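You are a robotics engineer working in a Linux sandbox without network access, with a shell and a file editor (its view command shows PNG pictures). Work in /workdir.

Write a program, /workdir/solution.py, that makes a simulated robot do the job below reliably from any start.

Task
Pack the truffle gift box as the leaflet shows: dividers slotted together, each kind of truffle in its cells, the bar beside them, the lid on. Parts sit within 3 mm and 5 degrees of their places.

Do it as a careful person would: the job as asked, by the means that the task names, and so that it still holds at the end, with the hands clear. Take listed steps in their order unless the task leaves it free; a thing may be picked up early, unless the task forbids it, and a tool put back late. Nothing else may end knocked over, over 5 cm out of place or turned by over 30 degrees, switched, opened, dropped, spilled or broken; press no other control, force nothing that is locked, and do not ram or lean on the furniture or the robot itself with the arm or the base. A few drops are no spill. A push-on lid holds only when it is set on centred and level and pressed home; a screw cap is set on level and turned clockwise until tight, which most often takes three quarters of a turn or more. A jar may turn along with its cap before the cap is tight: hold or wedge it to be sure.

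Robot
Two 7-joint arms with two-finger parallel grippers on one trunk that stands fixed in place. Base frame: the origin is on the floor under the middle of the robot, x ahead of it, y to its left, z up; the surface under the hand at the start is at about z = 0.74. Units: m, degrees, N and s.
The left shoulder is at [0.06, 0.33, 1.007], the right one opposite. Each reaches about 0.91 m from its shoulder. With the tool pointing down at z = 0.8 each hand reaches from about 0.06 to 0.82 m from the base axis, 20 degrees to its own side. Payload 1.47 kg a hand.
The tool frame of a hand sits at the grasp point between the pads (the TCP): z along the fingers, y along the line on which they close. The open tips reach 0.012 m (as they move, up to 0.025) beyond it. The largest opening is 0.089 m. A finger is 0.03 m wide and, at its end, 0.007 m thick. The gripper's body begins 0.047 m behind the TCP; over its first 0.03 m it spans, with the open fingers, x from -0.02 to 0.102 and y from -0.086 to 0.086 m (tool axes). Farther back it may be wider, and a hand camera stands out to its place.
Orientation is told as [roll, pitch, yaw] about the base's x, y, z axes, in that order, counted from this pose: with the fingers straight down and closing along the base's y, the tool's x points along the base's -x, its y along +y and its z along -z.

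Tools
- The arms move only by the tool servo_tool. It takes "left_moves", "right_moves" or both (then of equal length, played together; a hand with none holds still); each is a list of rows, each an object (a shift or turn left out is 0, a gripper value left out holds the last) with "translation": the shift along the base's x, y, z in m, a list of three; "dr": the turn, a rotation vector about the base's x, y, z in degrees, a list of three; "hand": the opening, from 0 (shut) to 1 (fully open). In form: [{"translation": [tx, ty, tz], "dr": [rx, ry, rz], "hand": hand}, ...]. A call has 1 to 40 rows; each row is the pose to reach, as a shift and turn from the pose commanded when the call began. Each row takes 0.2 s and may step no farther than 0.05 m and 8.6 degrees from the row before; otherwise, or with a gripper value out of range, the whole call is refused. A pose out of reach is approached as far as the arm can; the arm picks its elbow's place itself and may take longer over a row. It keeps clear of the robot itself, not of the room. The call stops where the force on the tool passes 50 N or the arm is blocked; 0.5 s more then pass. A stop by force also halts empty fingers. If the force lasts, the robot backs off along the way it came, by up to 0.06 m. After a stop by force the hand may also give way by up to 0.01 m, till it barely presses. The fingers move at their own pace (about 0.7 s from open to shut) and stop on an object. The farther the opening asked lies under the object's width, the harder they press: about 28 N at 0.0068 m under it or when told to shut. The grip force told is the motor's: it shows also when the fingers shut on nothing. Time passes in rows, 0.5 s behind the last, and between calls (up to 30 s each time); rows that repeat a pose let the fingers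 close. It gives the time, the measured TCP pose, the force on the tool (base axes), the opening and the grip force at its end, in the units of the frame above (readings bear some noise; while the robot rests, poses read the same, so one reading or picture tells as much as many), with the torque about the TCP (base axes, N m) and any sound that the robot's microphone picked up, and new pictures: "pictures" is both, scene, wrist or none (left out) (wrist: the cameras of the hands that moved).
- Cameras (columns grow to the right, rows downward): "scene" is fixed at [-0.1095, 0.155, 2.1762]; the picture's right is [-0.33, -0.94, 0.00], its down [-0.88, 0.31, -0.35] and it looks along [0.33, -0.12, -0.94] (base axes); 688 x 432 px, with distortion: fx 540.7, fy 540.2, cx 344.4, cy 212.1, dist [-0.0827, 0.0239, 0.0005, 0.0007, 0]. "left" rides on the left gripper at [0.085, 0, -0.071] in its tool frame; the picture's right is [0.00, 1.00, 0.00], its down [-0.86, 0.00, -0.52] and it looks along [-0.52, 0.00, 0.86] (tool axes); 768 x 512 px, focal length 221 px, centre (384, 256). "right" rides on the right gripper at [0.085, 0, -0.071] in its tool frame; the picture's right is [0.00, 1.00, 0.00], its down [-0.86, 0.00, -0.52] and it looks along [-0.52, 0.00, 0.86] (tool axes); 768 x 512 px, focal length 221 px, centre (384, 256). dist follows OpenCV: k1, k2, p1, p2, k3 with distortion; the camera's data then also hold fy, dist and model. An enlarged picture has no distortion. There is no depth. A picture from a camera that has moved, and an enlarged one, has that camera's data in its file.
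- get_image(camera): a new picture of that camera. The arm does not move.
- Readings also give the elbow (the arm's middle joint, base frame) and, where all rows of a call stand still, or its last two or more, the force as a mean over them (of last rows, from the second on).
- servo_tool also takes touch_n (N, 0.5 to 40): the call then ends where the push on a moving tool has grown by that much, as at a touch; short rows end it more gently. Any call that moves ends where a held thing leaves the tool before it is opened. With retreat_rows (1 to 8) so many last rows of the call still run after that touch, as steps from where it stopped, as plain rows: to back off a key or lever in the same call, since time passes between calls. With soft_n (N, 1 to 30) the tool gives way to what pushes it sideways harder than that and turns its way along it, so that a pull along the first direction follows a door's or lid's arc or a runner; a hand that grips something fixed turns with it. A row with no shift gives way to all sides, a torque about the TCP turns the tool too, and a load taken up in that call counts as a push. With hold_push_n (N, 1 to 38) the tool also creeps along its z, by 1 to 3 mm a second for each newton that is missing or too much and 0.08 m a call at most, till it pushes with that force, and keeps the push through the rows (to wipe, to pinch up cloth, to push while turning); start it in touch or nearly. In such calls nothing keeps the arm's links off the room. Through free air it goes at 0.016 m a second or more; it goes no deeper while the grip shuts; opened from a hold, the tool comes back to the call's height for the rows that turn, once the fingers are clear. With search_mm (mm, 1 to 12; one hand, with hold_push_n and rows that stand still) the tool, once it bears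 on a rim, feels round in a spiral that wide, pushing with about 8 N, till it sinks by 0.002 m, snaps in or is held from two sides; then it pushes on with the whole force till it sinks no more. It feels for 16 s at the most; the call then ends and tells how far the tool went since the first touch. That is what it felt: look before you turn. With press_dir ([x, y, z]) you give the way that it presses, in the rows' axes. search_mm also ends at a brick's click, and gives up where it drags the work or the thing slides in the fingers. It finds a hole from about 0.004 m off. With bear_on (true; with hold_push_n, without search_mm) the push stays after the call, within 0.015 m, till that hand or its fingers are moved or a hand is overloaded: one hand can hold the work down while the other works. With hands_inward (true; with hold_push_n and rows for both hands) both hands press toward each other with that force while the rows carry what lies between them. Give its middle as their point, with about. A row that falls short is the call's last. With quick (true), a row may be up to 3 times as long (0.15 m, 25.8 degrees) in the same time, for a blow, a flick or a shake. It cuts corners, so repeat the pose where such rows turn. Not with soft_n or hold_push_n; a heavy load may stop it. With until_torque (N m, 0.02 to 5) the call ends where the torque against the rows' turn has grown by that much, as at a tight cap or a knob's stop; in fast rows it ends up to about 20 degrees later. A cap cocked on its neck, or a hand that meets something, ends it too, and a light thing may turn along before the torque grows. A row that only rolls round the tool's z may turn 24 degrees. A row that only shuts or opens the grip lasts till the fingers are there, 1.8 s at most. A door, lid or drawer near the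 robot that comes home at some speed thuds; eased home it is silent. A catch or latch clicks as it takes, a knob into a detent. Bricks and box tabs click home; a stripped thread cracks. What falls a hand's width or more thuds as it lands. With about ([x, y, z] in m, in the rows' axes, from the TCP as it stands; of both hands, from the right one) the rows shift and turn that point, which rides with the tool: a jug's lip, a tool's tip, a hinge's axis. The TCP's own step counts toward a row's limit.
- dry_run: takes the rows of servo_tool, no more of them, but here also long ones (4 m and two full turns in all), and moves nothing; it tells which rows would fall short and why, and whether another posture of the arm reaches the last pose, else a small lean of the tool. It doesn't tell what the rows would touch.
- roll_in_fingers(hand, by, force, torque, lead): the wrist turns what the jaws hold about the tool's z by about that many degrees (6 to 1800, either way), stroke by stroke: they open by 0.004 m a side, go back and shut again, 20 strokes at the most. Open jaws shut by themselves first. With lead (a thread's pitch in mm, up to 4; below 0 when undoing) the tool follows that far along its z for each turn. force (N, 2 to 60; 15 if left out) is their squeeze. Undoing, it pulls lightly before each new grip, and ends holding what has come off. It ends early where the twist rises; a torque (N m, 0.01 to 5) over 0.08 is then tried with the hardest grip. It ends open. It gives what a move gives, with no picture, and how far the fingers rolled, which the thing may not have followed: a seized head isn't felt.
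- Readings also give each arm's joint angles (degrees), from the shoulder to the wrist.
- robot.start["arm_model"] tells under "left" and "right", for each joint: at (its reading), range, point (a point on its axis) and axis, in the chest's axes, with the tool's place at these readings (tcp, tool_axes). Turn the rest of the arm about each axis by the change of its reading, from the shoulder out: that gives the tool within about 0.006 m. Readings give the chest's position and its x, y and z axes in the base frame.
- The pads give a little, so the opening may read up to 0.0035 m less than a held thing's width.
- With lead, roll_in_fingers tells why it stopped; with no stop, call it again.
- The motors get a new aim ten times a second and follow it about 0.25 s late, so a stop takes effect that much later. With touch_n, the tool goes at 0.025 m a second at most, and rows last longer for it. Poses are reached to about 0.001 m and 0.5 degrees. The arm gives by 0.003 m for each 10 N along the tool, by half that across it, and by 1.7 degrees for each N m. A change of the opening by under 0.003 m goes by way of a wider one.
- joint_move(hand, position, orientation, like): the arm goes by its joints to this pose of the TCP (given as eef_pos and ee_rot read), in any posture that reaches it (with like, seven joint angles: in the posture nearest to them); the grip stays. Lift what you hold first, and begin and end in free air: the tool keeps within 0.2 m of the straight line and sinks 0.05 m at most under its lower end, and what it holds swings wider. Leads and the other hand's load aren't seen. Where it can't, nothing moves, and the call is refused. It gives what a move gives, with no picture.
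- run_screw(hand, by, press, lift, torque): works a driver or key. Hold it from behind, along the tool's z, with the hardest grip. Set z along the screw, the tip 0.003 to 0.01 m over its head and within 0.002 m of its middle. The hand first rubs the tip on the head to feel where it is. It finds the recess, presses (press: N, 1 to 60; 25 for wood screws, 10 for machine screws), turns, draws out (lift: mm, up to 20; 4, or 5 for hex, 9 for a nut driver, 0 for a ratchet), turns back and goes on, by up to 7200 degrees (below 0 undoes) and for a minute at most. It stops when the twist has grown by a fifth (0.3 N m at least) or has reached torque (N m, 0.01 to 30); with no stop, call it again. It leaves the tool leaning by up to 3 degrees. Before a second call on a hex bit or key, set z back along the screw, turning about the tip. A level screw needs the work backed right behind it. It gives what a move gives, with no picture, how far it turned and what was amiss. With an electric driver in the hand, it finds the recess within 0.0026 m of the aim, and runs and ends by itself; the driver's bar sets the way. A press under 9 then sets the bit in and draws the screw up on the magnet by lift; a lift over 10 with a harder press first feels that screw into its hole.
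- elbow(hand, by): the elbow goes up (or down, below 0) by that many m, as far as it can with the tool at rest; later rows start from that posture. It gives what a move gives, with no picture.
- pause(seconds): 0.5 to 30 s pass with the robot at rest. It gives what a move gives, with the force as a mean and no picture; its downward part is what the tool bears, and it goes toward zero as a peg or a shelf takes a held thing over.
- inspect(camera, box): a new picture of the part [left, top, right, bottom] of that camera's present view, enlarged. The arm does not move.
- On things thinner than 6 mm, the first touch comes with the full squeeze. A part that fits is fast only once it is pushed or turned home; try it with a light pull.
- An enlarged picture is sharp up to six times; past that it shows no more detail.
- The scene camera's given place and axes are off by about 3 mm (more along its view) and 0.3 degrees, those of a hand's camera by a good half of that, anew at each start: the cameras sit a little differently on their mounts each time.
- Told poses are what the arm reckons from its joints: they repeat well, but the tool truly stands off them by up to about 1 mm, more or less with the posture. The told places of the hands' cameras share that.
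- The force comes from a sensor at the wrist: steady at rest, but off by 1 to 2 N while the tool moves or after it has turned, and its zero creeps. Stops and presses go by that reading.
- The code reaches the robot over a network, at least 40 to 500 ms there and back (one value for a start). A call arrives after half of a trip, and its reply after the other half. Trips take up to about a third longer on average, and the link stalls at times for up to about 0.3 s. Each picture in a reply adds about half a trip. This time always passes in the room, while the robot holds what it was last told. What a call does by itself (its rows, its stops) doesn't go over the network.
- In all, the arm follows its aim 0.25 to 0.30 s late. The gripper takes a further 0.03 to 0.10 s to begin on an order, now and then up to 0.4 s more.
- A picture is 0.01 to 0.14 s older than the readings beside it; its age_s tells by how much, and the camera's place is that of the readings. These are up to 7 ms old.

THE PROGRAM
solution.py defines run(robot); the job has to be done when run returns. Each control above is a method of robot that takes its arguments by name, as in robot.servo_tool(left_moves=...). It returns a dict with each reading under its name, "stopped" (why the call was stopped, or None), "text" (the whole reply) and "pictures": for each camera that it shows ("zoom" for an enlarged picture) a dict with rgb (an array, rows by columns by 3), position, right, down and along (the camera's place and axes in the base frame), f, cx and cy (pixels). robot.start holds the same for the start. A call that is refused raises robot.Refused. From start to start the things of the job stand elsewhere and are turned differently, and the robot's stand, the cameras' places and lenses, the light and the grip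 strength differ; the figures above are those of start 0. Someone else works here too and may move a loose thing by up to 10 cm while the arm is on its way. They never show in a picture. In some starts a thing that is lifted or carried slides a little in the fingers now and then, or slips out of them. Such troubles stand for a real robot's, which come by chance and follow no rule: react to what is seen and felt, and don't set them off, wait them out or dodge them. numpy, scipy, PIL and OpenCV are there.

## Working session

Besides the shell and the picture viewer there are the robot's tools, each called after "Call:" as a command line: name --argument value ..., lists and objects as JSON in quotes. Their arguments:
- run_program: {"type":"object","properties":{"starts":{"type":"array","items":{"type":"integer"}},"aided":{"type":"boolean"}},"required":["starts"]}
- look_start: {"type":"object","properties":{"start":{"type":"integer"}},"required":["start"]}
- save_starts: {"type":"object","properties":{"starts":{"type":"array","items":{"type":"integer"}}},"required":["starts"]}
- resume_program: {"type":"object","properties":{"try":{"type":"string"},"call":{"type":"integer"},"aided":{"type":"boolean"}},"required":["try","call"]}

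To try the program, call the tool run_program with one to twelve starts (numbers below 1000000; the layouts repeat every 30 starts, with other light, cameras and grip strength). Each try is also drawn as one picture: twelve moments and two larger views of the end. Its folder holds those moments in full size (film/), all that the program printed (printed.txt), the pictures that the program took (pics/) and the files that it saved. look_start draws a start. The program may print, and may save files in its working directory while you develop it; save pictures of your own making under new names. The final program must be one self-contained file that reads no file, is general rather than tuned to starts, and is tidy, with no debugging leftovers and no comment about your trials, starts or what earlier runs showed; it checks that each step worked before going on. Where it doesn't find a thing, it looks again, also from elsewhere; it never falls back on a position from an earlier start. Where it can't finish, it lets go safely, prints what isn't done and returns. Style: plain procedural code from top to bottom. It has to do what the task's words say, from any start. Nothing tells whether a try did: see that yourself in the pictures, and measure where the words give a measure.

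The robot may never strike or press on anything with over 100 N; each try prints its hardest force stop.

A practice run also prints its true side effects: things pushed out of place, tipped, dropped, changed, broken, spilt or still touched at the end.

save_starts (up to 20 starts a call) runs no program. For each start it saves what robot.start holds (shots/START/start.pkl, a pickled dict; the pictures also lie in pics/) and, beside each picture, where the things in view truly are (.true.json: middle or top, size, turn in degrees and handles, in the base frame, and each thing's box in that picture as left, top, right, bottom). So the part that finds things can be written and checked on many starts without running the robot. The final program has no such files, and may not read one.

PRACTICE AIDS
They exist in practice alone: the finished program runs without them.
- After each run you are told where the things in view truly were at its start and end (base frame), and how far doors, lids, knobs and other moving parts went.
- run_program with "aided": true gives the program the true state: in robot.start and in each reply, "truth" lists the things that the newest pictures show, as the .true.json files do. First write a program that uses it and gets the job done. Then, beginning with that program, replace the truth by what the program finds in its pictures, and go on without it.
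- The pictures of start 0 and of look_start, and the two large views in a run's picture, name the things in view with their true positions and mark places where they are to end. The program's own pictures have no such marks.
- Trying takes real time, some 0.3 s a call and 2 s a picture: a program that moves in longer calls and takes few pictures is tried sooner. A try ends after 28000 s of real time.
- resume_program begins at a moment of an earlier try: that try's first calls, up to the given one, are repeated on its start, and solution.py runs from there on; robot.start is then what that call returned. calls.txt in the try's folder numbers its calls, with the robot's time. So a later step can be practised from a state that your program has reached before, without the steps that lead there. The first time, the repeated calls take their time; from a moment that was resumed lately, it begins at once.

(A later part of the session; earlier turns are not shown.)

```bash
cd /workdir; ls; ls parts; wc -l parts/*; ls runs | tail -30
```

```text
__pycache__
build.sh
drv
parts
parts_v21
parts_v23
parts_v24
parts_v25
pics
runs
shots
solution.py
start0
tools
view
10_base.py
15_parts.py
20_motion.py
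25_routes.py
30_vision.py
32_edges.py
34_truffles.py
36_fallen.py
40_looking.py
45_handling.py
47_mending.py
50_job.py
52_dividers.py
54_truffles.py
56_bar_lid.py
60_run.py
   79 parts/10_base.py
  129 parts/15_parts.py
  139 parts/20_motion.py
  106 parts/25_routes.py
  148 parts/30_vision.py
  103 parts/32_edges.py
   92 parts/34_truffles.py
   79 parts/36_fallen.py
  114 parts/40_looking.py
  167 parts/45_handling.py
  155 parts/47_mending.py
   77 parts/50_job.py
   60 parts/52_dividers.py
  272 parts/54_truffles.py
  120 parts/56_bar_lid.py
   34 parts/60_run.py
 1874 total
030_start12
030_start25
030_start6
030_start9
031_start11
031_start22
031_start30
031_start31
031_start33
031_start36
031_start39
031_start42
032_start22
032_start43
032_start44
032_start45
032_start46
032_start47
032_start48
032_start49
033_start32
033_start50
033_start51
033_start53
033_start54
033_start55
033_start56
033_start57
033_start58
033_start59
```

```bash
cd /workdir; cat parts/10_base.py parts/15_parts.py parts/20_motion.py parts/25_routes.py
```

```text
import itertools
from types import SimpleNamespace

import cv2
import numpy as np
from scipy.spatial.transform import Rotation

inv = np.linalg.inv
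norm = np.linalg.norm
state = SimpleNamespace()


class Stuck(Exception):
    """The job cannot go on."""


class Dropped(Exception):
    """A held thing has left the fingers, somewhere on the way from where it was taken."""


# ---------------------------------------------------------------- poses

DOWN = np.diag([-1.0, 1.0, -1.0])
UP = np.array([0.0, 0.0, 1.0])


def pose(axes=np.eye(3), place=(0, 0, 0)):
    result = np.eye(4)
    result[:3, :3] = axes
    result[:3, 3] = place
    return result


def shift(x=0.0, y=0.0, z=0.0):
    return pose(place=(x, y, z))


def turn(axis, degrees):
    return pose(Rotation.from_euler(axis, degrees, degrees=True).as_matrix())


def twist(step):
    return pose(Rotation.from_rotvec(step[3:]).as_matrix(), step[:3])


def apply(frame, points):
    return np.asarray(points) @ frame[:3, :3].T + frame[:3, 3]


def unit(vector):
    return vector / (norm(vector, axis=-1, keepdims=True) + 1e-12)


def wrap(degrees, period=360):
    return (degrees + period / 2) % period - period / 2


def heading(vector):
    return np.degrees(np.arctan2(vector[1], vector[0]))


def tilt_of(axis):
    return np.degrees(np.arccos(np.clip(axis[..., 2], -1, 1)))


def lean_to(axis):
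    """The shortest turn that takes the vertical to this axis, as a rotation vector."""
    return unit(np.cross(UP, axis)) * np.radians(tilt_of(axis))[..., None]


def difference(a, b):
    """Distance in metres and angle in degrees between two poses."""
    angle = Rotation.from_matrix(a[:3, :3].T @ b[:3, :3]).magnitude()
    return norm(a[:3, 3] - b[:3, 3]), np.degrees(angle)


def tool_at(place, yaw, pitch=0.0):
    """A tool pose with the fingers down; a positive pitch raises the camera's side."""
    return shift(*place) @ turn('z', yaw) @ turn('y', pitch) @ pose(DOWN)


# ---------------------------------------------------------------- the parts

TABLE = 0.74
NEUTRAL, PURPLE, GOLD, ORANGE, CUP, COCOA, COCONUT, PISTACHIO, RASPBERRY, WOOD, PRINT, HIDDEN = range(12)
KINDS = {COCOA: 'cocoa', COCONUT: 'coconut', PISTACHIO: 'pistachio', RASPBERRY: 'raspberry'}

# Each colour as log(red/green), log(blue/green) and log brightness against white, then their spreads.
COLOURS = np.array([[0.00, 0.01, -0.30, 0.025, 0.026, 0.70],
                    [0.37, 0.28, -0.90, 0.090, 0.070, 0.50],
                    [0.19, -0.40, -0.70, 0.070, 0.090, 0.50],
                    [0.55, -0.66, -0.55, 0.090, 0.170, 0.50],
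                    [0.19, -0.07, -1.50, 0.065, 0.050, 0.35],
                    [0.33, -0.16, -1.10, 0.040, 0.045, 0.35],
                    [0.03, -0.04, -0.20, 0.016, 0.019, 0.45],
                    [-0.14, -0.60, -0.70, 0.060, 0.130, 0.45],
                    [0.68, 0.22, -0.65, 0.090, 0.070, 0.45],
                    [0.23, -0.34, -0.75, 0.030, 0.060, 0.40],
                    [0.00, 0.01, -0.30, 0.025, 0.026, 0.70]], np.float32)
GOLD_HUE = 28
SHADE = np.float32([0.04, -0.075, 0])  # how white things warm as their log brightness falls by one

# The box's frame lies on the table under its middle, with x toward the orange strip.
FLOOR = 0.005
WALL_TOP = 0.027
DIVIDER_HEIGHT = 0.020
SHORT_PLACES = [-0.0665, -0.0175, 0.0315, 0.0805]
LONG_PLACES = [0.0245, -0.0245]
LONG_MIDDLE = -0.0125
BAR_PLACE = 0.1025
COLUMNS = [-0.091, -0.042, 0.007, 0.056]
ROWS = [0.049, 0.0, -0.049]
PATTERN = [[COCOA, COCONUT, PISTACHIO, RASPBERRY],
           [RASPBERRY, COCOA, COCONUT, PISTACHIO],
           [PISTACHIO, RASPBERRY, COCOA, COCONUT]]

# A truffle's frame lies in the middle of its ball, with z from the cup to the top.
BALL = 0.016
CUP_RIM = (0.0167, -0.0035)
CUP_FOOT = (0.013, -0.017)


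def block(x, y, z, colour):
    """A cuboid; x and y are ranges in millimetres, or half widths about zero."""
    ranges = [r if isinstance(r, tuple) else (-r, r) for r in (x, y, z)]
    return [end / 1000 for r in ranges for end in sorted(r)] + [colour]


def ring(inner, outer, z, colour, corners=True):
    """Four cuboids round a rectangle."""
    span = outer if corners else inner
    return ([block(span[0], (s * inner[1], s * outer[1]), z, colour) for s in (-1, 1)]
            + [block((s * inner[0], s * outer[0]), span[1], z, colour) for s in (-1, 1)])


BOX = ([block(122.75, 80.9, (0.5, 5), PURPLE), block((93, 112), 60, (4, 5.2), ORANGE)]
       + ring((114, 72), (117, 75), (5, 25.4), GOLD, corners=False)
       + ring((114, 72), (115.2, 73.2), (25.4, 27), GOLD, corners=False)
       + [block((1000 * x - 7, 1000 * x + 7), (66 * s, 72 * s), (5, 24), HIDDEN)
          for x in SHORT_PLACES for s in (-1, 1)])
LID = (ring((118.2, 76.25), (121.2, 79.25), (0, 37), PURPLE)
       + ring((105.9, 65.9), (121.2, 79.25), (37, 38.5), PURPLE)
       + [block(6, 79.6, (38.3, 38.8), GOLD), block(18, 18, (38.5, 57), HIDDEN)]
       + [block(7, (79 * s, 80 * s), (0, 38), HIDDEN) for s in (-1, 1)])
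SHORT = [block(71, 1.5, (0, 20), GOLD)]
LONG = [block(100.5, 1.5, (0, 20), GOLD)]
BAR = [block(60, 9.5, (0, 27), ORANGE)]
RACK_PITCH = 0.033
RACK = [block(60, 95, (0, 5), WOOD)] + [block((45 * s, 55 * s), (y - 6, y + 6), (5, 15), WOOD)
                                        for s in (-1, 1) for y in 1000 * RACK_PITCH * np.arange(-2.5, 3)]
LEAFLET = [block((0, 150), 212, (0, 303), PRINT)]
LEAFLET_LEAN = 30
WALL = [block((0, 200), 1500, (0, 1000), HIDDEN)]
WALL_BEHIND_LEAFLET = 0.203
TABLE_DEPTH, TABLE_WIDTH = 0.49, 0.98
TRUFFLE = [block(16.5, 16.5, (-17, 15), HIDDEN)]


def thing(name, frame, blocks, **more):
    return SimpleNamespace(name=name, frame=frame, blocks=list(blocks), **more)


def named(name):
    return [item for item in state.things if item.name == name]


def forget(item):
    state.things = [other for other in state.things if other is not item]


def corners_of(blocks):
    return np.array([corner for b in blocks for corner in itertools.product(b[0:2], b[2:4], b[4:6])])


def moved_blocks(frame, blocks):
    """The cuboids of a part that sits squarely at this frame in another."""
    result = []
    for b in blocks:
        corners = apply(frame, corners_of([b]))
        middle, half = corners.mean(0), np.round(abs(frame[:3, :3])) @ np.subtract(b[1:6:2], b[0:6:2]) / 2
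        result.append(list(np.column_stack([middle - half, middle + half]).ravel()) + [b[6]])
    return result


def rack_slot(index):
    return shift(0, (index - 2.5) * RACK_PITCH, FLOOR)


def racked(indices):
    return [b for i in indices for b in moved_blocks(rack_slot(i), SHORT if i < 4 else LONG)]


def tip_depth(opening):
    """How far the finger tips reach beyond the tool's point."""
    return 0.0249 - 2.5 * (opening - 0.017) ** 2


def gripper_blocks(opening):
    tip, half = 1000 * tip_depth(opening), 500 * opening
    blocks = [block((-24, 30), 52, (-100, -47), HIDDEN), block(45, 50, (-280, -100), HIDDEN),
              block((-56, -30), 18, (-121, -79), HIDDEN), block((71, 108), 17, (-98, -62), HIDDEN),
              block((30, 80), 8, (-125, -85), HIDDEN)]
    for s in (-1, 1):
        blocks += [block(16, (s * half, s * (half + 6.6)), (tip - 9, tip), HIDDEN),
                   block(16, (s * half, s * (half + 13.5)), (tip - 42, tip - 9), HIDDEN),
                   block(14, (s * half, s * (half + 28)), (-47, tip - 42), HIDDEN),
                   block(8, (s * half, s * (53 + 0.76 * half)), (-62, tip - 58), HIDDEN)]
    return blocks


# ---------------------------------------------------------------- moving the arms

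HANDS = ('left', 'right')
OTHER = {'left': 'right', 'right': 'left'}
SHOULDER = {'left': np.array([0.06, 0.33, 1.007]), 'right': np.array([0.06, -0.33, 1.007])}
FULL_OPENING = 0.0888
FINGER_ROOM = 0.011


def reading(hand, name):
    return np.array(state.reply[f'{hand}_{name}'])


def width(hand):
    return float(reading(hand, 'width'))


def tool(hand):
    axes = Rotation.from_euler('xyz', reading(hand, 'ee_rot'), degrees=True).as_matrix()
    return pose(axes @ DOWN, reading(hand, 'eef_pos'))


def gripper(hand):
    return thing('hand', tool(hand), gripper_blocks(width(hand)))


def bearing(hand, place):
    return heading(place - SHOULDER[hand])


def yaw_and_lean(frame):
    lean = lean_to(-frame[:3, 2])
    upright = Rotation.from_rotvec(-lean).as_matrix() @ frame[:3, :3] @ DOWN
    return heading(upright[:, 0]), lean


def wrist_angle(hand, frame):
    """The tool's yaw counted from one stop of the last joint; the other stop is near 360."""
    return (yaw_and_lean(frame)[0] - bearing(hand, frame[:3, 3])) % 360


def within_reach(hand, frame):
    along = frame[:3, 2]
    arm = frame[:3, 3] - 0.247 * along - SHOULDER[hand]
    stretch = np.hypot(arm @ along, norm(np.cross(arm, along)) - 0.076)
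    return 0.12 < stretch < 0.64 and frame[0, 3] > 0.22 and 25 < wrist_angle(hand, frame) < 335


def effort(hand, start, goal):
    """How much turning, in degrees, the way between two tool poses takes."""
    leaning = np.degrees(norm(yaw_and_lean(goal)[1] - yaw_and_lean(start)[1]))
    return abs(wrist_angle(hand, goal) - wrist_angle(hand, start)) + leaning


def path(hand, start, goal, step):
    """Poses along the straight line, turning the way that keeps the last joint off its stops."""
    lean0, lean1 = yaw_and_lean(start)[1], yaw_and_lean(goal)[1]
    wrist0, wrist1 = wrist_angle(hand, start), wrist_angle(hand, goal)
    swing = wrap(bearing(hand, goal[:3, 3]) - bearing(hand, start[:3, 3]))
    turning = np.hypot(wrist1 - wrist0 + swing, np.degrees(norm(lean1 - lean0)))
    count = int(max(norm(goal[:3, 3] - start[:3, 3]) / step, turning / 7.5)) + 1
    poses = []
    for part in np.arange(1, count + 1) / count:
        axes = Rotation.from_rotvec(lean0 + part * (lean1 - lean0)).as_matrix()
        yaw = yaw_and_lean(start)[0] + part * (wrist1 - wrist0 + swing)
        poses.append(pose(axes, start[:3, 3] + part * (goal[:3, 3] - start[:3, 3])) @ tool_at((0, 0, 0), yaw))
    return poses


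def rows_for(hand, poses):
    start, rows, last = state.aim[hand], [], np.zeros(3)
    for p in poses:
        turned = Rotation.from_matrix(p[:3, :3] @ start[:3, :3].T).as_rotvec(degrees=True)
        last = min(turned, turned - 360 * unit(turned), key=lambda option: norm(option - last))
        rows.append({'translation': (p[:3, 3] - start[:3, 3]).tolist(), 'dr': last.tolist()})
    return rows


def servo(hand, poses, opening=None, **options):
    """Plays the poses and keeps track of the commanded one; True if the last was reached."""
    rows, start, aim = rows_for(hand, poses), state.aim[hand][:3, 3], poses[-1].copy()
    if opening is not None:
        for row in rows:
            row['hand'] = float(np.clip(opening / FULL_OPENING, 0, 1))
    state.reply = state.robot.servo_tool(**{hand + '_moves': rows}, **options)
    now = tool(hand)
    if state.reply['stopped']:
        line = unit(aim[:3, 3] - start)
        aim[:3, 3] = start + line * (line @ (now[:3, 3] - start))
    elif norm(aim[:3, 3] - start) > 0.1:
        aim[:3, 3] += 0.25 * (now[:3, 3] - aim[:3, 3])
    distance, angle = difference(now, aim)
    on_course = distance < 0.004 and angle < 2.5
    state.aim[hand] = aim if on_course else now
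    for holder, held in state.held.items():
        if held:
            held.frame = tool(holder) @ held.grip
            if reading(holder, 'grip_force') < 1.5 or width(holder) < 0.001:
                state.held[holder] = None
                held.frame[:3, 3] = (held.frame[:3, 3] + held.taken_at) / 2
                set_fingers(holder, width(holder) + FINGER_ROOM)
                raise Dropped(held)
    return on_course and not state.reply['stopped']


def play(hand, poses, opening=None, **options):
    poses = poses + poses[-1:]
    return all(servo(hand, poses[first:first + 36], opening, **options) for first in range(0, len(poses), 36))


def move(hand, goal, step=0.015, **options):
    return play(hand, path(hand, state.aim[hand], goal, step), **options)


def set_fingers(hand, opening):
    servo(hand, [state.aim[hand]] * 2, opening)
    return width(hand)


def can_follow(hand, poses):
    rows = rows_for(hand, poses)[::-1][::1 + len(poses) // 30][::-1]
    return 'every row is in reach' in state.robot.dry_run(**{hand + '_moves': rows})['text']


def take_posture(hand, goal):
    """Goes to a pose in free air with the elbow up, in the plane of the arm; False if the joints find no way."""
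    joint = wrist_angle(hand, goal) - 180
    swing = bearing(hand, goal[:3, 3])
    like = [-swing, -15, 0, 110, 0, 80, joint] if hand == 'left' else [swing, -15, 0, 110, 0, 80, -joint]
    angles = Rotation.from_matrix(goal[:3, :3] @ DOWN).as_euler('xyz', degrees=True)
    try:
        state.reply = state.robot.joint_move(hand=hand, position=goal[:3, 3].tolist(),
                                             orientation=angles.tolist(), like=[float(j) for j in like])
    except state.robot.Refused:
        return False
    state.aim[hand] = tool(hand)
    return True


# ---------------------------------------------------------------- keeping clear of things

def surface_points(blocks):
    points = []
    for b in blocks:
        sizes = np.subtract(b[1:6:2], b[0:6:2])
        counts = (sizes / max(0.006, 0.4 * sizes.min())).astype(int) + 2
        grid = np.indices(counts).reshape(3, -1).T / (counts - 1)
        points.append(b[0:6:2] + sizes * grid[(grid % 1 == 0).any(1)])
    return np.vstack(points)


def outline_of(hand, opening=None):
    """Points on the gripper, in the tool's frame."""
    return surface_points(gripper_blocks(width(hand) if opening is None else opening))


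def laden_outline(hand, opening):
    """Points on the gripper, at the wider of its present opening and this one, and on what it holds."""
    points, held = outline_of(hand, max(width(hand), opening or 0)), state.held[hand]
    return np.vstack([points, apply(held.grip, surface_points(held.blocks))]) if held else points


def obstacles(hand, but=()):
    things = [item for item in state.things if all(item is not other for other in (state.held[hand], *but))]
    return things + [gripper(OTHER[hand])]


def clearance(frame, outline, things, floor=TABLE):
    """The least gap, up to 0.05 m, between an outline at this pose and the things or the floor."""
    points = apply(frame, outline)
    gap = min(0.05, points[:, 2].min() - floor)
    for item in things:
        local, extent = apply(inv(item.frame), points), np.array(item.blocks)
        low, high = extent[:, 0:6:2], extent[:, 1:6:2]
        local = local[((local > low.min(0) - max(gap, 0)) & (local < high.max(0) + max(gap, 0))).all(1)]
        if len(local) and item.name == 'truffle':
            gap = min(gap, norm(local, axis=1).min() - CUP_RIM[0])
        elif len(local):
            beyond = np.maximum(low - local[:, None], local[:, None] - high)
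            extra = 0.03 if item.name == 'hand' else 0
            gap = min(gap, (norm(np.maximum(beyond, 0), axis=2) + np.minimum(beyond.max(2), 0)).min() - extra)
    return gap


def routes(hand, start, goal):
    """Ways between two tool poses: straight, then higher and nearer the robot; a load stays over the table."""
    yield path(hand, start, goal, 0.035)
    nearest = named('wall')[0].frame[0, 3] - TABLE_DEPTH + 0.08 if state.held[hand] else 0.28
    for back, lift in sorted(itertools.product((0, 0.06, 0.13, 0.2, 0.3), (0, 0.03, 0.07, 0.15, 0.25)), key=sum):
        corners = [start.copy(), goal.copy()]
        for corner in corners:
            corner[0, 3] = min(corner[0, 3], max(nearest, start[0, 3] - back, goal[0, 3] - back))
            corner[2, 3] = max(start[2, 3], goal[2, 3]) + lift
        if all(within_reach(hand, corner) for corner in corners):
            stops = [start] + corners + [goal]
            yield [p for a, b in zip(stops, stops[1:]) for p in path(hand, a, b, 0.035)]


def room_at(frame, outline, things):
    """The gap to the things, and the height over anything that may have been moved since it was seen."""
    return np.array([clearance(frame, outline, things), apply(frame, outline)[:, 2].min() - TABLE - 0.045])


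def follow_route(hand, goal, opening=None, then=()):
    """Goes to a pose by a clear way; False if there is none. The poses in `then` must be in reach from there."""
    start, things = state.aim[hand], obstacles(hand)
    outline, opening = laden_outline(hand, opening), None if state.held[hand] else opening
    ends = [(end[:3, 3], room_at(end, outline, things)) for end in (start, goal)]
    refusals = 0
    for margin, poses in itertools.product((0.02, 0.004), routes(hand, start, goal)):
        near_ends = [[room - 0.0015 + 0.25 * max(0, norm(p[:3, 3] - end) - 0.012) for end, room in ends] for p in poses]
        needed = np.minimum(margin, np.min(near_ends, 1))
        if all((room_at(p, outline, things) > need).all() for p, need in zip(poses, needed)):
            if can_follow(hand, poses + list(then)):
                return play(hand, poses, opening)
            refusals += 1
            if refusals == 3:
                break
    return False


def untwist(hand):
    """Gives the arm its plain posture high over the table: far out if the upper arm leans forward, else near."""
    for out in (0.2, 0) if reading(hand, 'joint angles')[1] > 0 else (0, 0.2):
        start, goal = state.aim[hand], shift(out) @ PARKING[hand]
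        if not follow_route(hand, goal):
            lift = max(0, min(0.12, goal[2, 3] - start[2, 3])) * UP
            way = np.vstack([np.linspace(0, lift, 6), np.linspace(lift, goal[:3, 3] - start[:3, 3], 30)])
            play(hand, [shift(*step) @ start for step in way])
        if state.aim[hand][2, 3] > TABLE + 0.3 and take_posture(hand, goal):
            return


def travel(hand, goal, opening=None, then=()):
    """Follows a route; an arm that has wound up is untwisted first, or with a load only if it finds no way."""
    if state.watching == hand:
        state.watching = None
    joints = reading(hand, 'joint angles')
    if abs(joints[2]) > 60 or abs(joints[4]) > 100 or joints[5] < 0:
        if state.held[hand] and follow_route(hand, goal, opening, then):
            return True
        untwist(hand)
    return follow_route(hand, goal, opening, then)
```

```bash
cd /workdir; cat parts/30_vision.py parts/32_edges.py parts/34_truffles.py parts/36_fallen.py
```

```text
# ---------------------------------------------------------------- pictures

def make_view(hand, picture, hands):
    told = pose(np.column_stack([picture['right'], picture['down'], picture['along']]), picture['position'])
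    return SimpleNamespace(hand=hand, rgb=np.asarray(picture['rgb'], np.float32), f=picture['f'], hands=hands,
                           centre=np.array([picture['cx'], picture['cy']]) - 0.5,
                           camera=told @ state.mount[hand], shares=None)


def project(view, points):
    seen = apply(inv(view.camera), points)
    return seen[..., :2] / np.maximum(seen[..., 2:], 1e-3) * view.f + view.centre


def rays(view, pixels):
    flat = (pixels - view.centre) / view.f
    return np.concatenate([flat, np.ones_like(flat[..., :1])], -1) @ view.camera[:3, :3].T


def sample(image, pixels):
    """The image's values at these pixels, zero outside it."""
    flat = np.clip(pixels, -9, 9999).astype(np.float32).reshape(-1, 2)
    padded = np.resize(flat, (len(flat) // 1000 + 1, 1000, 2))
    values = cv2.remap(image, padded, None, cv2.INTER_LINEAR).reshape(-1, *image.shape[2:])
    return values[:len(flat)].reshape(*pixels.shape[:-1], *image.shape[2:])


def cast(things, origin, directions):
    """For each ray, the depth and the colour of the first cuboid that it meets."""
    depth = np.full(len(directions), np.inf)
    colour = np.full(len(directions), NEUTRAL)
    for item in things:
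        start = apply(inv(item.frame), origin)
        along = (directions @ item.frame[:3, :3]).T
        rate = 1 / np.where(abs(along) < 1e-9, 1e-9, along)
        for b in item.blocks:
            low, high = (b[0:6:2] - start)[:, None] * rate, (b[1:6:2] - start)[:, None] * rate
            near, far = np.minimum(low, high).max(0), np.maximum(low, high).min(0)
            first = (near > 0.01) & (near < far) & (near < depth)
            depth[first], colour[first] = near[first], b[6]
    return depth, colour


def covered(view, things, colours=range(PURPLE, HIDDEN + 1), within=np.inf):
    """A mask, a little too large, of the pixels in which these things should show one of these colours."""
    height, width = view.rgb.shape[:2]
    pixels = np.dstack(np.meshgrid(np.arange(2, width, 4), np.arange(2, height, 4))).astype(float)
    depth, colour = cast(things, view.camera[:3, 3], rays(view, pixels.reshape(-1, 2)))
    mask = (np.isin(colour, colours) & (depth < within)).reshape(pixels.shape[:2]).astype(np.float32)
    return cv2.resize(cv2.dilate(mask, np.ones((3, 3))), (width, height))


def open_pixels(view, covers=()):
    return 1 - covered(view, view.hands + list(covers))


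def tints(rgb):
    level = np.log(np.maximum(rgb, 0) + 8)
    return np.stack([level[..., 0] - level[..., 1], level[..., 2] - level[..., 1], level.mean(-1)], -1)


def white_of(views):
    """The tint of the bright, unclipped pixels: table, leaflet and wall."""
    rgb = np.vstack([view.rgb[::4, ::4].reshape(-1, 3) for view in views])
    every = tints(rgb)
    unclipped = every[rgb.max(1) < 250]
    bright = unclipped[unclipped[:, 2] > np.percentile(unclipped[:, 2], 60)]
    return np.float32([*np.median(bright[:, :2], 0), np.percentile(every[:, 2], 80)])


def shares(view):
    """For each colour, a picture of how likely each pixel is to show it; wood counts as gold."""
    if view.shares is None:
        found = tints(cv2.GaussianBlur(view.rgb, (0, 0), 0.8)) - state.white[view.hand]
        unshaded = found + SHADE * np.clip(found[..., 2:], -0.8, 0)
        likely = np.array([np.exp(-0.5 * ((((unshaded if i in (NEUTRAL, COCONUT) else found) - c[:3]) / c[3:]) ** 2).sum(-1))
                           for i, c in enumerate(COLOURS[:WOOD])])
        view.shares = likely / (likely.sum(0) + 0.003)
    return view.shares


# ---------------------------------------------------------------- rough search on a plan of the table

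PLAN_STEP = 0.003
PLAN = np.dstack(np.meshgrid(np.arange(0.15, 1.0, PLAN_STEP), np.arange(-0.65, 0.85, PLAN_STEP), indexing='ij'))


def marks(weight, height, blocks):
    """Areas of a thing that show one colour (or do not, with a weight below zero) at a height in mm."""
    return SimpleNamespace(weight=weight, height=height / 1000, blocks=blocks, colour=blocks[0][6])


def leaflet_marks(weight, up, across, half_width, colour):
    lean = np.radians(LEAFLET_LEAN)
    behind = up * np.sin(lean)
    return marks(weight, up * np.cos(lean),
                 [block((behind - 7, behind + 7), (y - half_width, y + half_width), 0, colour) for y in across])


LEAFLET_MARKS = ([leaflet_marks(-1, up, (-153, -51, 51, 153), 28, NEUTRAL) for up in (129, 216)]
                 + [leaflet_marks(1, up, (-205, -102, 0, 102, 205), 5, NEUTRAL) for up in (129, 216)]
                 + [leaflet_marks(1, 46, (-175, -79), 3, PURPLE), leaflet_marks(0.5, 216, (153,), 25, PURPLE),
                    leaflet_marks(1, 46, (-192, -50, 90), 8, NEUTRAL)])
BOX_MARKS = [marks(-1, 10, [block(110, 68, 0, NEUTRAL)]), marks(1, 10, [block((94, 111), 58, 0, ORANGE)]),
             marks(1, 22, ring((113, 71), (117, 75), 0, GOLD)),
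             marks(1, 10, ring((128, 86), (140, 98), 0, NEUTRAL))]
LID_MARKS = [marks(2, 36, ring((107, 67), (120, 78), 0, PURPLE)), marks(-1, 30, [block(90, 50, 0, PURPLE)]),
             marks(1, 39, [block(5, 75, 0, GOLD)]), marks(-1, 20, ring((132, 90), (145, 103), 0, PURPLE))]
BAR_MARKS = [marks(1, 22, [block(58, 8, 0, ORANGE)]), marks(-1, 15, ring((65, 16), (80, 30), 0, ORANGE))]


def rack_marks(indices):
    ends = [[b[0], b[1], b[2] - 0.002, b[3] + 0.002, 0, 0, GOLD] for b in racked(indices)]
    outside = [[s * 0.064, s * b[1], *b[2:]] for b in ends for s in (-1, 1)]
    return [marks(1, 10, [block(58, 92, 0, GOLD)]), marks(1, 15, outside or [block(58, 92, 0, GOLD)]),
            marks(-1, 10, [block(60, (100 * s, 115 * s), 0, GOLD) for s in (-1, 1)]
                  + [block((80 * s, 100 * s), (-90, 20), 0, GOLD) for s in (-1, 1)])]


def plan_of(views, masks, images, height):
    """The mean of the views' images over the plan's grid at one height; zero where none sees it."""
    points = np.dstack([PLAN, np.full(PLAN.shape[:2], TABLE + height)])
    total, count = 0, 1e-3
    for view, mask, image in zip(views, masks, images):
        both = sample(np.dstack([image * mask, mask]), project(view, points))
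        total, count = total + both[..., 0], count + both[..., 1]
    return total / count


def search(views, pattern, yaws, covers=()):
    """The level pose on the table where the marks agree best with the views, and a score up to 1."""
    masks = [open_pixels(view, covers) for view in views]
    plans = [plan_of(views, masks, [2 * shares(view)[m.colour] - 1 for view in views], m.height) for m in pattern]
    reach = int(max(np.hypot(*np.abs(b[:4]).reshape(2, 2).max(1)) for m in pattern for b in m.blocks) / PLAN_STEP) + 1
    offsets = np.dstack(np.mgrid[-reach:reach + 1, -reach:reach + 1]) * PLAN_STEP
    best = (-np.inf, None)
    for yaw in yaws:
        x, y = np.moveaxis(offsets @ turn('z', yaw)[:2, :2], -1, 0)
        total = 0
        for m, plan in zip(pattern, plans):
            kernel = sum((x >= min(b[:2])) & (x <= max(b[:2])) & (y >= b[2]) & (y <= b[3]) for b in m.blocks)
            total = total + m.weight * cv2.filter2D(plan, -1, kernel / kernel.sum(), borderType=cv2.BORDER_CONSTANT)
        score = total.max() / sum(abs(m.weight) for m in pattern)
        if score > best[0]:
            best = (score, shift(*PLAN[np.unravel_index(total.argmax(), total.shape)], TABLE) @ turn('z', yaw))
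    return best


# ---------------------------------------------------------------- exact poses from edges

# How far a pose may be off: three shifts in mm and three turns in degrees.
SPREAD = np.array([0.001] * 3 + [np.radians(1)] * 3)
ON_TABLE = SPREAD * [10, 10, 1, 0.25, 0.25, 5]
WOBBLE = SPREAD * [0.4, 0.4, 0.4, 0.05, 0.05, 0.05]
ROUGH_MOUNT = SPREAD * [2.5, 2.5, 2.5, 0.3, 0.3, 0.3]


def edge_points(blocks):
    """Points along the edges of the cuboids, and the way each edge runs."""
    points, ways = [], []
    for b, axis in itertools.product(blocks, range(3)):
        ranges = [b[0:2], b[2:4], b[4:6]]
        low, high = ranges[axis]
        if b[6] != HIDDEN and high - low > 0.0025:
            count = max(3, int((high - low) / 0.003))
            ranges[axis] = low + (high - low) * (np.arange(count) + 1) / (count + 1)
            points += itertools.product(*ranges)
            ways += [np.eye(3)[axis]] * 4 * count
    return np.array(points), np.array(ways)


def visible_edges(view, item, others, reach):
    """The edge points that should show between two colours, with a step across and along each in pixels."""
    points, ways = edge_points(item.blocks)
    pixels = project(view, apply(item.frame, points))
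    along = unit(project(view, apply(item.frame, points + 1e-4 * ways)) - pixels)
    depth = apply(inv(view.camera) @ item.frame, points)[:, 2]
    inside = (depth > 0.03) & (pixels > 8).all(1) & (pixels < np.subtract(view.rgb.shape[1::-1], 8)).all(1)
    points, pixels, along, depth = points[inside], pixels[inside], along[inside], depth[inside]
    across = along @ [[0, 1], [-1, 0]] * np.maximum(1, reach / 8 * view.f / depth)[:, None]
    probes = pixels[:, None] + np.array([-2.7, -0.1, 0.1, 2.7])[:, None] * across[:, None]
    hit, colour = cast([item] + others + view.hands, view.camera[:3, 3], rays(view, probes.reshape(-1, 2)))
    hit, colour = hit.reshape(-1, 4), colour.reshape(-1, 4)
    contrast = COLOURS[colour[:, 2] % HIDDEN, :2] - COLOURS[colour[:, 1] % HIDDEN, :2]
    shows = ((abs(hit[:, 1:3].min(1) - depth) < 0.002) & (colour != HIDDEN).all(1) & (norm(contrast, axis=1) > 0.15)
             & (colour[:, 0] == colour[:, 1]) & (colour[:, 2] == colour[:, 3]))
    return points[shows], pixels[shows], across[shows], along[shows], depth[shows], contrast[shows]


def find_edges(view, item, others, reach):
    """Edge points of the thing, the planes through the camera in which they are seen, and how many were due."""
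    points, pixels, across, along, depth, contrast = visible_edges(view, item, others, reach)
    if not len(points):
        return points, points, 0
    steps = np.arange(-22, 23) / 2
    line = pixels[:, None] + steps[:, None] * across[:, None]
    profile = np.mean([sample(view.rgb, line + k * along[:, None]) for k in range(-2, 3)], 0)
    window = [profile[:, 6 + k:len(steps) - 6 + k] for k in range(-6, 7)]
    before, after = np.mean(window[:3], 0), np.mean(window[-3:], 0)
    mismatch = norm((tints(after) - tints(before))[..., :2] - contrast[:, None], axis=2) / norm(contrast, axis=1)[:, None]
    change = unit(after - before)
    strength = ((window[8] - window[4]) * change).sum(2) * np.clip(1.5 * (0.85 - mismatch), 0, 1)
    metres = steps[6:-6] * (norm(across, axis=1) * depth / view.f)[:, None]
    best = np.arange(len(points)), (strength * np.exp(-0.5 * (metres / reach) ** 2)).argmax(1)
    rise = np.array([((w - before) * change).sum(2)[best] for w in window[2:11]])
    fine = 2 - 0.5 * (rise[1:] + rise[:-1]).sum(0) / 2 / (norm(after - before, axis=2)[best] + 1e-6)
    good = (strength[best] > 3) & (abs(fine) < 1)
    seen = pixels + (steps[6:-6][best[1]] + fine)[:, None] * across
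    planes = unit(np.cross(rays(view, seen), rays(view, seen + along))) @ view.camera[:3, :3]
    return points[good], planes[good], len(points)


def fit(views, item, spread=ON_TABLE, reach=0.008, mount_spread=0 * SPREAD):
    """Moves the thing, and a little the cameras, until its edges lie on those in the pictures.

    The first camera stays as told, so the pose is exact for the arm as it stood then.
    Returns the share of the edges that agree.
    """
    if spread is ON_TABLE:
        item.frame = shift(*item.frame[:2, 3], TABLE) @ turn('z', heading(item.frame[:3, 0]))
    others = [other for other in state.things if other is not item]
    spreads = np.concatenate([spread, mount_spread, 0 * WOBBLE] + [WOBBLE] * (len(views) - 1)) + 1e-8
    if mount_spread.any():
        spreads[12:18] = WOBBLE
    total = np.zeros(len(spreads))
    while True:
        edges = [find_edges(view, item, others, reach) for view in views]
        for _ in range(5):
            normal, pull, agreeing = np.diag(spreads ** -2.0), total / spreads ** 2, 0
            for i, (view, (points, planes, _)) in enumerate(zip(views, edges)):
                relative = inv(view.camera) @ item.frame
                seen, facing = apply(relative, points), planes @ relative[:3, :3]
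                error = (seen * planes).sum(1)
                slope = np.zeros((len(points), len(spreads)))
                slope[:, :6] = np.hstack([facing, np.cross(points, facing)])
                slope[:, 6:12] = slope[:, 12 + 6 * i:18 + 6 * i] = -np.hstack([planes, np.cross(seen, planes)])
                noise = np.hypot(0.0002, 0.7 * seen[:, 2] / view.f)
                weight = 1 / (1 + (error / np.maximum(reach / 3, 0.6 * noise)) ** 2) / noise ** 2 / (1 + len(points) / 60)
                normal, pull = normal + slope.T @ (weight[:, None] * slope), pull + slope.T @ (weight * error)
                agreeing += (abs(error) < 0.0003 + noise).sum()
            step = -np.linalg.solve(normal, pull)
            total += step
            item.frame = item.frame @ twist(step[:6])
            for i, view in enumerate(views):
                view.camera = view.camera @ twist(step[6:12] + step[12 + 6 * i:18 + 6 * i])
        reach /= 2
        if reach < 0.0004:
            state.mount[views[0].hand] = state.mount[views[0].hand] @ twist(total[6:12])
            return agreeing / max(20, sum(due for _, _, due in edges))


# ---------------------------------------------------------------- truffles in pictures

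def truffle_skin():
    """Points on a truffle, their normals scaled by the area they stand for, and whether they are paper."""
    count = 320
    angle = np.arange(count) * np.pi * (3 - 5 ** 0.5)
    level = (np.arange(count) + 0.5) / count
    outward = np.column_stack([np.cos(angle), np.sin(angle), 0 * angle])
    height = CUP_RIM[1] + level * (BALL - CUP_RIM[1])
    ball = outward * np.sqrt(BALL ** 2 - height ** 2)[:, None] + height[:, None] * UP
    radius, height = (np.array(CUP_FOOT) + level[:, None] * np.subtract(CUP_RIM, CUP_FOOT)).T
    side = outward * radius[:, None] + height[:, None] * UP
    foot = outward * CUP_FOOT[0] * np.sqrt(level)[:, None] + CUP_FOOT[1] * UP
    rim = outward * (BALL + level * (CUP_RIM[0] - BALL))[:, None] + CUP_RIM[1] * UP
    points = np.vstack([ball, side[::2], foot[::5], rim[::8]])
    normals = np.vstack([ball / BALL * 6.1, unit(outward - 0.27 * UP)[::2] * 8.2,
                         [-8.3 * UP] * len(foot[::5]), [3.0 * UP] * len(rim[::8])])
    return points, normals, np.arange(len(points)) >= count


SKIN, SKIN_NORMALS, PAPER = truffle_skin()


def truffle_spots(views, covers):
    """Places on the white table or in the box that look like a truffle, as (score, place, kind)."""
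    masks = [open_pixels(view, covers) for view in views]
    plans = {c: plan_of(views, masks, [shares(view)[c] for view in views], 0.022) for c in (CUP, *KINDS)}
    white = plan_of(views, masks, [tints(view.rgb)[..., 2] > state.white[view.hand][2] - 0.35 for view in views], 0)
    in_box = (abs((PLAN - state.box.frame[:2, 3]) @ state.box.frame[:2, :2]) < [0.12, 0.078]).all(2)
    plans[CUP][in_box] *= 0.6
    white[in_box] = 1
    radius = np.hypot(*np.mgrid[-16:17, -16:17]) * PLAN_STEP

    def mean_over(plan, inner, outer):
        kernel = (radius >= inner) & (radius < outer)
        return cv2.filter2D(plan, -1, kernel / kernel.sum(), borderType=cv2.BORDER_CONSTANT)

    standout = {c: mean_over(plan, 0, 0.015) - mean_over(plan, 0.022, 0.03) for c, plan in plans.items()}
    score = sum(standout.values()) * np.minimum(1, mean_over(white, 0.025, 0.048) / 0.55) ** 2
    spots = []
    while score.max() > 0.25 and len(spots) < 30:
        cell = np.unravel_index(score.argmax(), score.shape)
        spots.append((score[cell], np.append(PLAN[cell], TABLE + 0.02), max(KINDS, key=lambda k: standout[k][cell])))
        score[norm(PLAN - PLAN[cell], axis=2) < 0.03] = 0
    return spots


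def skin_in_view(view, frames, distance):
    """For each pose, where the skin's points lie in the picture and what share of the outline each covers."""
    turns = frames[:, :3, :3].transpose(0, 2, 1)
    points = SKIN @ turns + frames[:, None, :3, 3]
    area = (unit(view.camera[:3, 3] - points) * (SKIN_NORMALS @ turns)).sum(2)
    nearness = distance / norm(frames[:, :3, 3] - view.camera[:3, 3], axis=1)
    return project(view, points), np.maximum(0, area) * nearness[:, None] ** 2 / 900


def fit_truffle(views, guess, spread):
    """A score up to 1, and the pose and kind of truffle that best explain the colours near the guess.

    The spread tells how far it may be off: across and in height in metres, and in tilt in radians.
    """
    votes, distances = [], [norm(guess - view.camera[:3, 3]) for view in views]
    for view, distance in zip(views, distances):
        white_in_box = shares(view)[NEUTRAL] * covered(view, [state.box])
        ball, paper = shares(view)[COCOA:].sum(0) + white_in_box, shares(view)[CUP]
        large = [item for item in state.things if item.name != 'truffle']
        in_front = covered(view, large, within=apply(inv(view.camera), guess)[2] - BALL)
        in_sight = open_pixels(view, named('leaflet')) * (1 - in_front)
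        vote = np.dstack([2 * ball + paper - 1, 2 * paper + ball - 1]) * in_sight[..., None]
        votes.append(cv2.GaussianBlur(np.float32(vote), (0, 0), max(1, 0.0005 * view.f / distance)))
    chance = np.random.default_rng(0)
    expected, spread = np.append(guess, UP), np.repeat(spread, [2, 1, 3])
    mean, scatter = expected, np.diag(spread ** 2)
    for count in [900] + [150] * 15:
        trials = chance.multivariate_normal(mean, scatter, count)
        trials[:, 3:] = unit(trials[:, 3:])
        frames = np.tile(np.eye(4), (count, 1, 1))
        frames[:, :3, :3], frames[:, :3, 3] = Rotation.from_rotvec(lean_to(trials[:, 3:])).as_matrix(), trials[:, :3]
        scores = -0.002 * (((trials - expected) / spread) ** 2).sum(1)
        for view, vote, distance in zip(views, votes, distances):
            pixels, area = skin_in_view(view, frames, distance)
            found = sample(vote, pixels)
            scores = scores + (area * np.where(PAPER, found[..., 1], found[..., 0])).sum(1) / len(views)
        elite = trials[np.argsort(-scores)[:25]]
        mean, scatter = elite.mean(0), 0.2 * scatter + np.cov(elite.T)
    frame = twist(np.append(mean[:3], lean_to(unit(mean[3:]))))
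    seen = [(view, *skin_in_view(view, frame[None], 1)) for view in views]
    weights = {kind: sum((sample(shares(view)[kind], pixels) * area * ~PAPER).sum() for view, pixels, area in seen)
               for kind in KINDS}
    return scores.max(), frame, max(weights, key=weights.get)


# ---------------------------------------------------------------- fallen things in pictures

def colour_votes(view, item):
    """1 where the thing's colour shows unaccounted for, 0 where other things account for it, -1 where it is absent."""
    others = [other for other in state.things if other is not item and other.name not in ('leaflet', 'wall')]
    seen = shares(view)[item.colour]
    if item.colour == GOLD:
        tint = tints(cv2.GaussianBlur(view.rgb, (0, 0), 1.2)) - state.white[view.hand]
        woody = np.degrees(np.arctan2(tint[..., 0], -tint[..., 1])) > GOLD_HUE
        seen = seen * (1 - woody * open_pixels(view, [state.box]))
    if item.colour == ORANGE:
        shaded = (shares(view)[COCOA] + shares(view)[CUP]) * (1 + 0.5 * open_pixels(view, others))
        seen = seen * (2 - 0.5 * covered(view, others, [ORANGE])) + shaded
    else:
        seen = seen * (2 - covered(view, others, [item.colour, HIDDEN]))
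    return cv2.GaussianBlur(np.float32((seen - 1) * open_pixels(view, named('leaflet'))), (0, 0), 1.2)


def fit_colour(views, item):
    """Finds a thing that may lie any way by its colour; returns the shares of it that the views show, added up."""
    chance, corners = np.random.default_rng(0), corners_of(item.blocks)
    middle, size = (corners.min(0) + corners.max(0)) / 2, np.ptp(corners, axis=0)
    inner = [np.add(b, [0.0007, -0.0007] * 3 + [0]) for b in item.blocks if b[6] == item.colour]
    points = chance.permutation(surface_points(inner))[:150] - middle
    votes = [colour_votes(view, item) for view in views]
    table = PLAN[abs(PLAN[..., 1] - named('leaflet')[0].frame[1, 3]) < TABLE_WIDTH / 2 - 0.02]
    layers = [np.insert(table, 2, TABLE + height, 1) for height in np.arange(0.002, 0.05, 0.006)]
    seeds = np.vstack([layer[sum(sample(vote, project(view, layer)) for view, vote in zip(views, votes)) > 0.7]
                       for layer in layers])
    if not len(seeds):
        return 0
    rolls = 15 if item.name == 'lid' else 180
    turns = Rotation.from_euler('xyz', chance.uniform(-1, 1, (6000, 3)) * [rolls, 15, 180], degrees=True).as_matrix()
    places = chance.choice(seeds, 6000) - np.einsum('nij,nj->ni', turns, chance.choice(points, 6000))
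    turns[0], places[0] = item.frame[:3, :3], apply(item.frame, middle)
    for spread in np.geomspace(1, 0.02, 30):
        spots = points @ turns.transpose(0, 2, 1) + places[:, None]
        seen = np.array([sample(vote, project(view, spots)).mean(1) for view, vote in zip(views, votes)])
        sights = np.array([unit(places - view.camera[:3, 3]) for view in views])
        areas = abs(np.einsum('vni,nij->vnj', sights, turns)) @ unit(1 / size)
        sunk = np.maximum(0, TABLE - spots[..., 2].min(1))
        best = np.argsort(200 * sunk - (seen * areas).sum(0))[:150]
        score, item.frame = seen[:, best[0]].sum(), pose(turns[best[0]], places[best[0]]) @ shift(*-middle)
        parents = np.tile(best, 6)
        steps = chance.normal(0, spread, (len(parents), 6)) * [0.02, 0.006, 0.006, np.radians(rolls) / 6, 0.1, 0.1]
        steps[:len(best)] = 0
        places = places[parents] + np.einsum('nij,nj->ni', turns[parents], steps[:, :3])
        turns = turns[parents] @ Rotation.from_rotvec(steps[:, 3:]).as_matrix()
    return score


def fit_lit(views, item, spread, reach=0.008):
    """As fit, but the bar at rest is orange only on its upper face, and brown on the shaded ones."""
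    if item.name != 'bar':
        return fit(views, item, spread, reach)
    up, body = item.frame[2, :3], BAR[0][:6]
    top = body + 1e-6 * (np.tile([1, -1], 3) + 2 * np.repeat(np.sign(up) * (abs(up) == abs(up).max()), 2))
    item.blocks = [[*body, COCOA], [*top, ORANGE]]
    share = fit(views, item, spread, reach)
    item.blocks = list(BAR)
    return share


def turn_right_way(views, item):
    """Of the four ways in which a cuboid fills its outline, takes that in which its notches or letters show best."""
    half = shift(z=item.blocks[0][5] / 2)
    frames = [item.frame @ half @ flip @ inv(half) for flip in (np.eye(4), *(turn(axis, 180) for axis in 'xyz'))]
    along = np.arange(-14, 15)[:, None, None] * [0.0005, 0, 0]
    contrasts = np.zeros((4, 13))
    for view, (i, frame) in itertools.product(views, enumerate(frames)):
        profile = sample(tints(cv2.GaussianBlur(view.rgb, (0, 0), 1.2)), project(view, apply(frame, item.signs + along)))
        steps = [norm(profile[8:21] - beside, axis=2) for beside in (profile[:13], profile[16:])]
        eye = view.camera[:3, 3]
        hidden = cast([thing('', frame, item.blocks)], eye, apply(frame, item.signs) - eye)[0] < 0.97
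        contrasts[i] += np.where(hidden, 0.2, np.sqrt(np.minimum(*steps))).mean(1)
    item.frame = frames[contrasts.max(1).argmax()]
    return contrasts.max(1)
```

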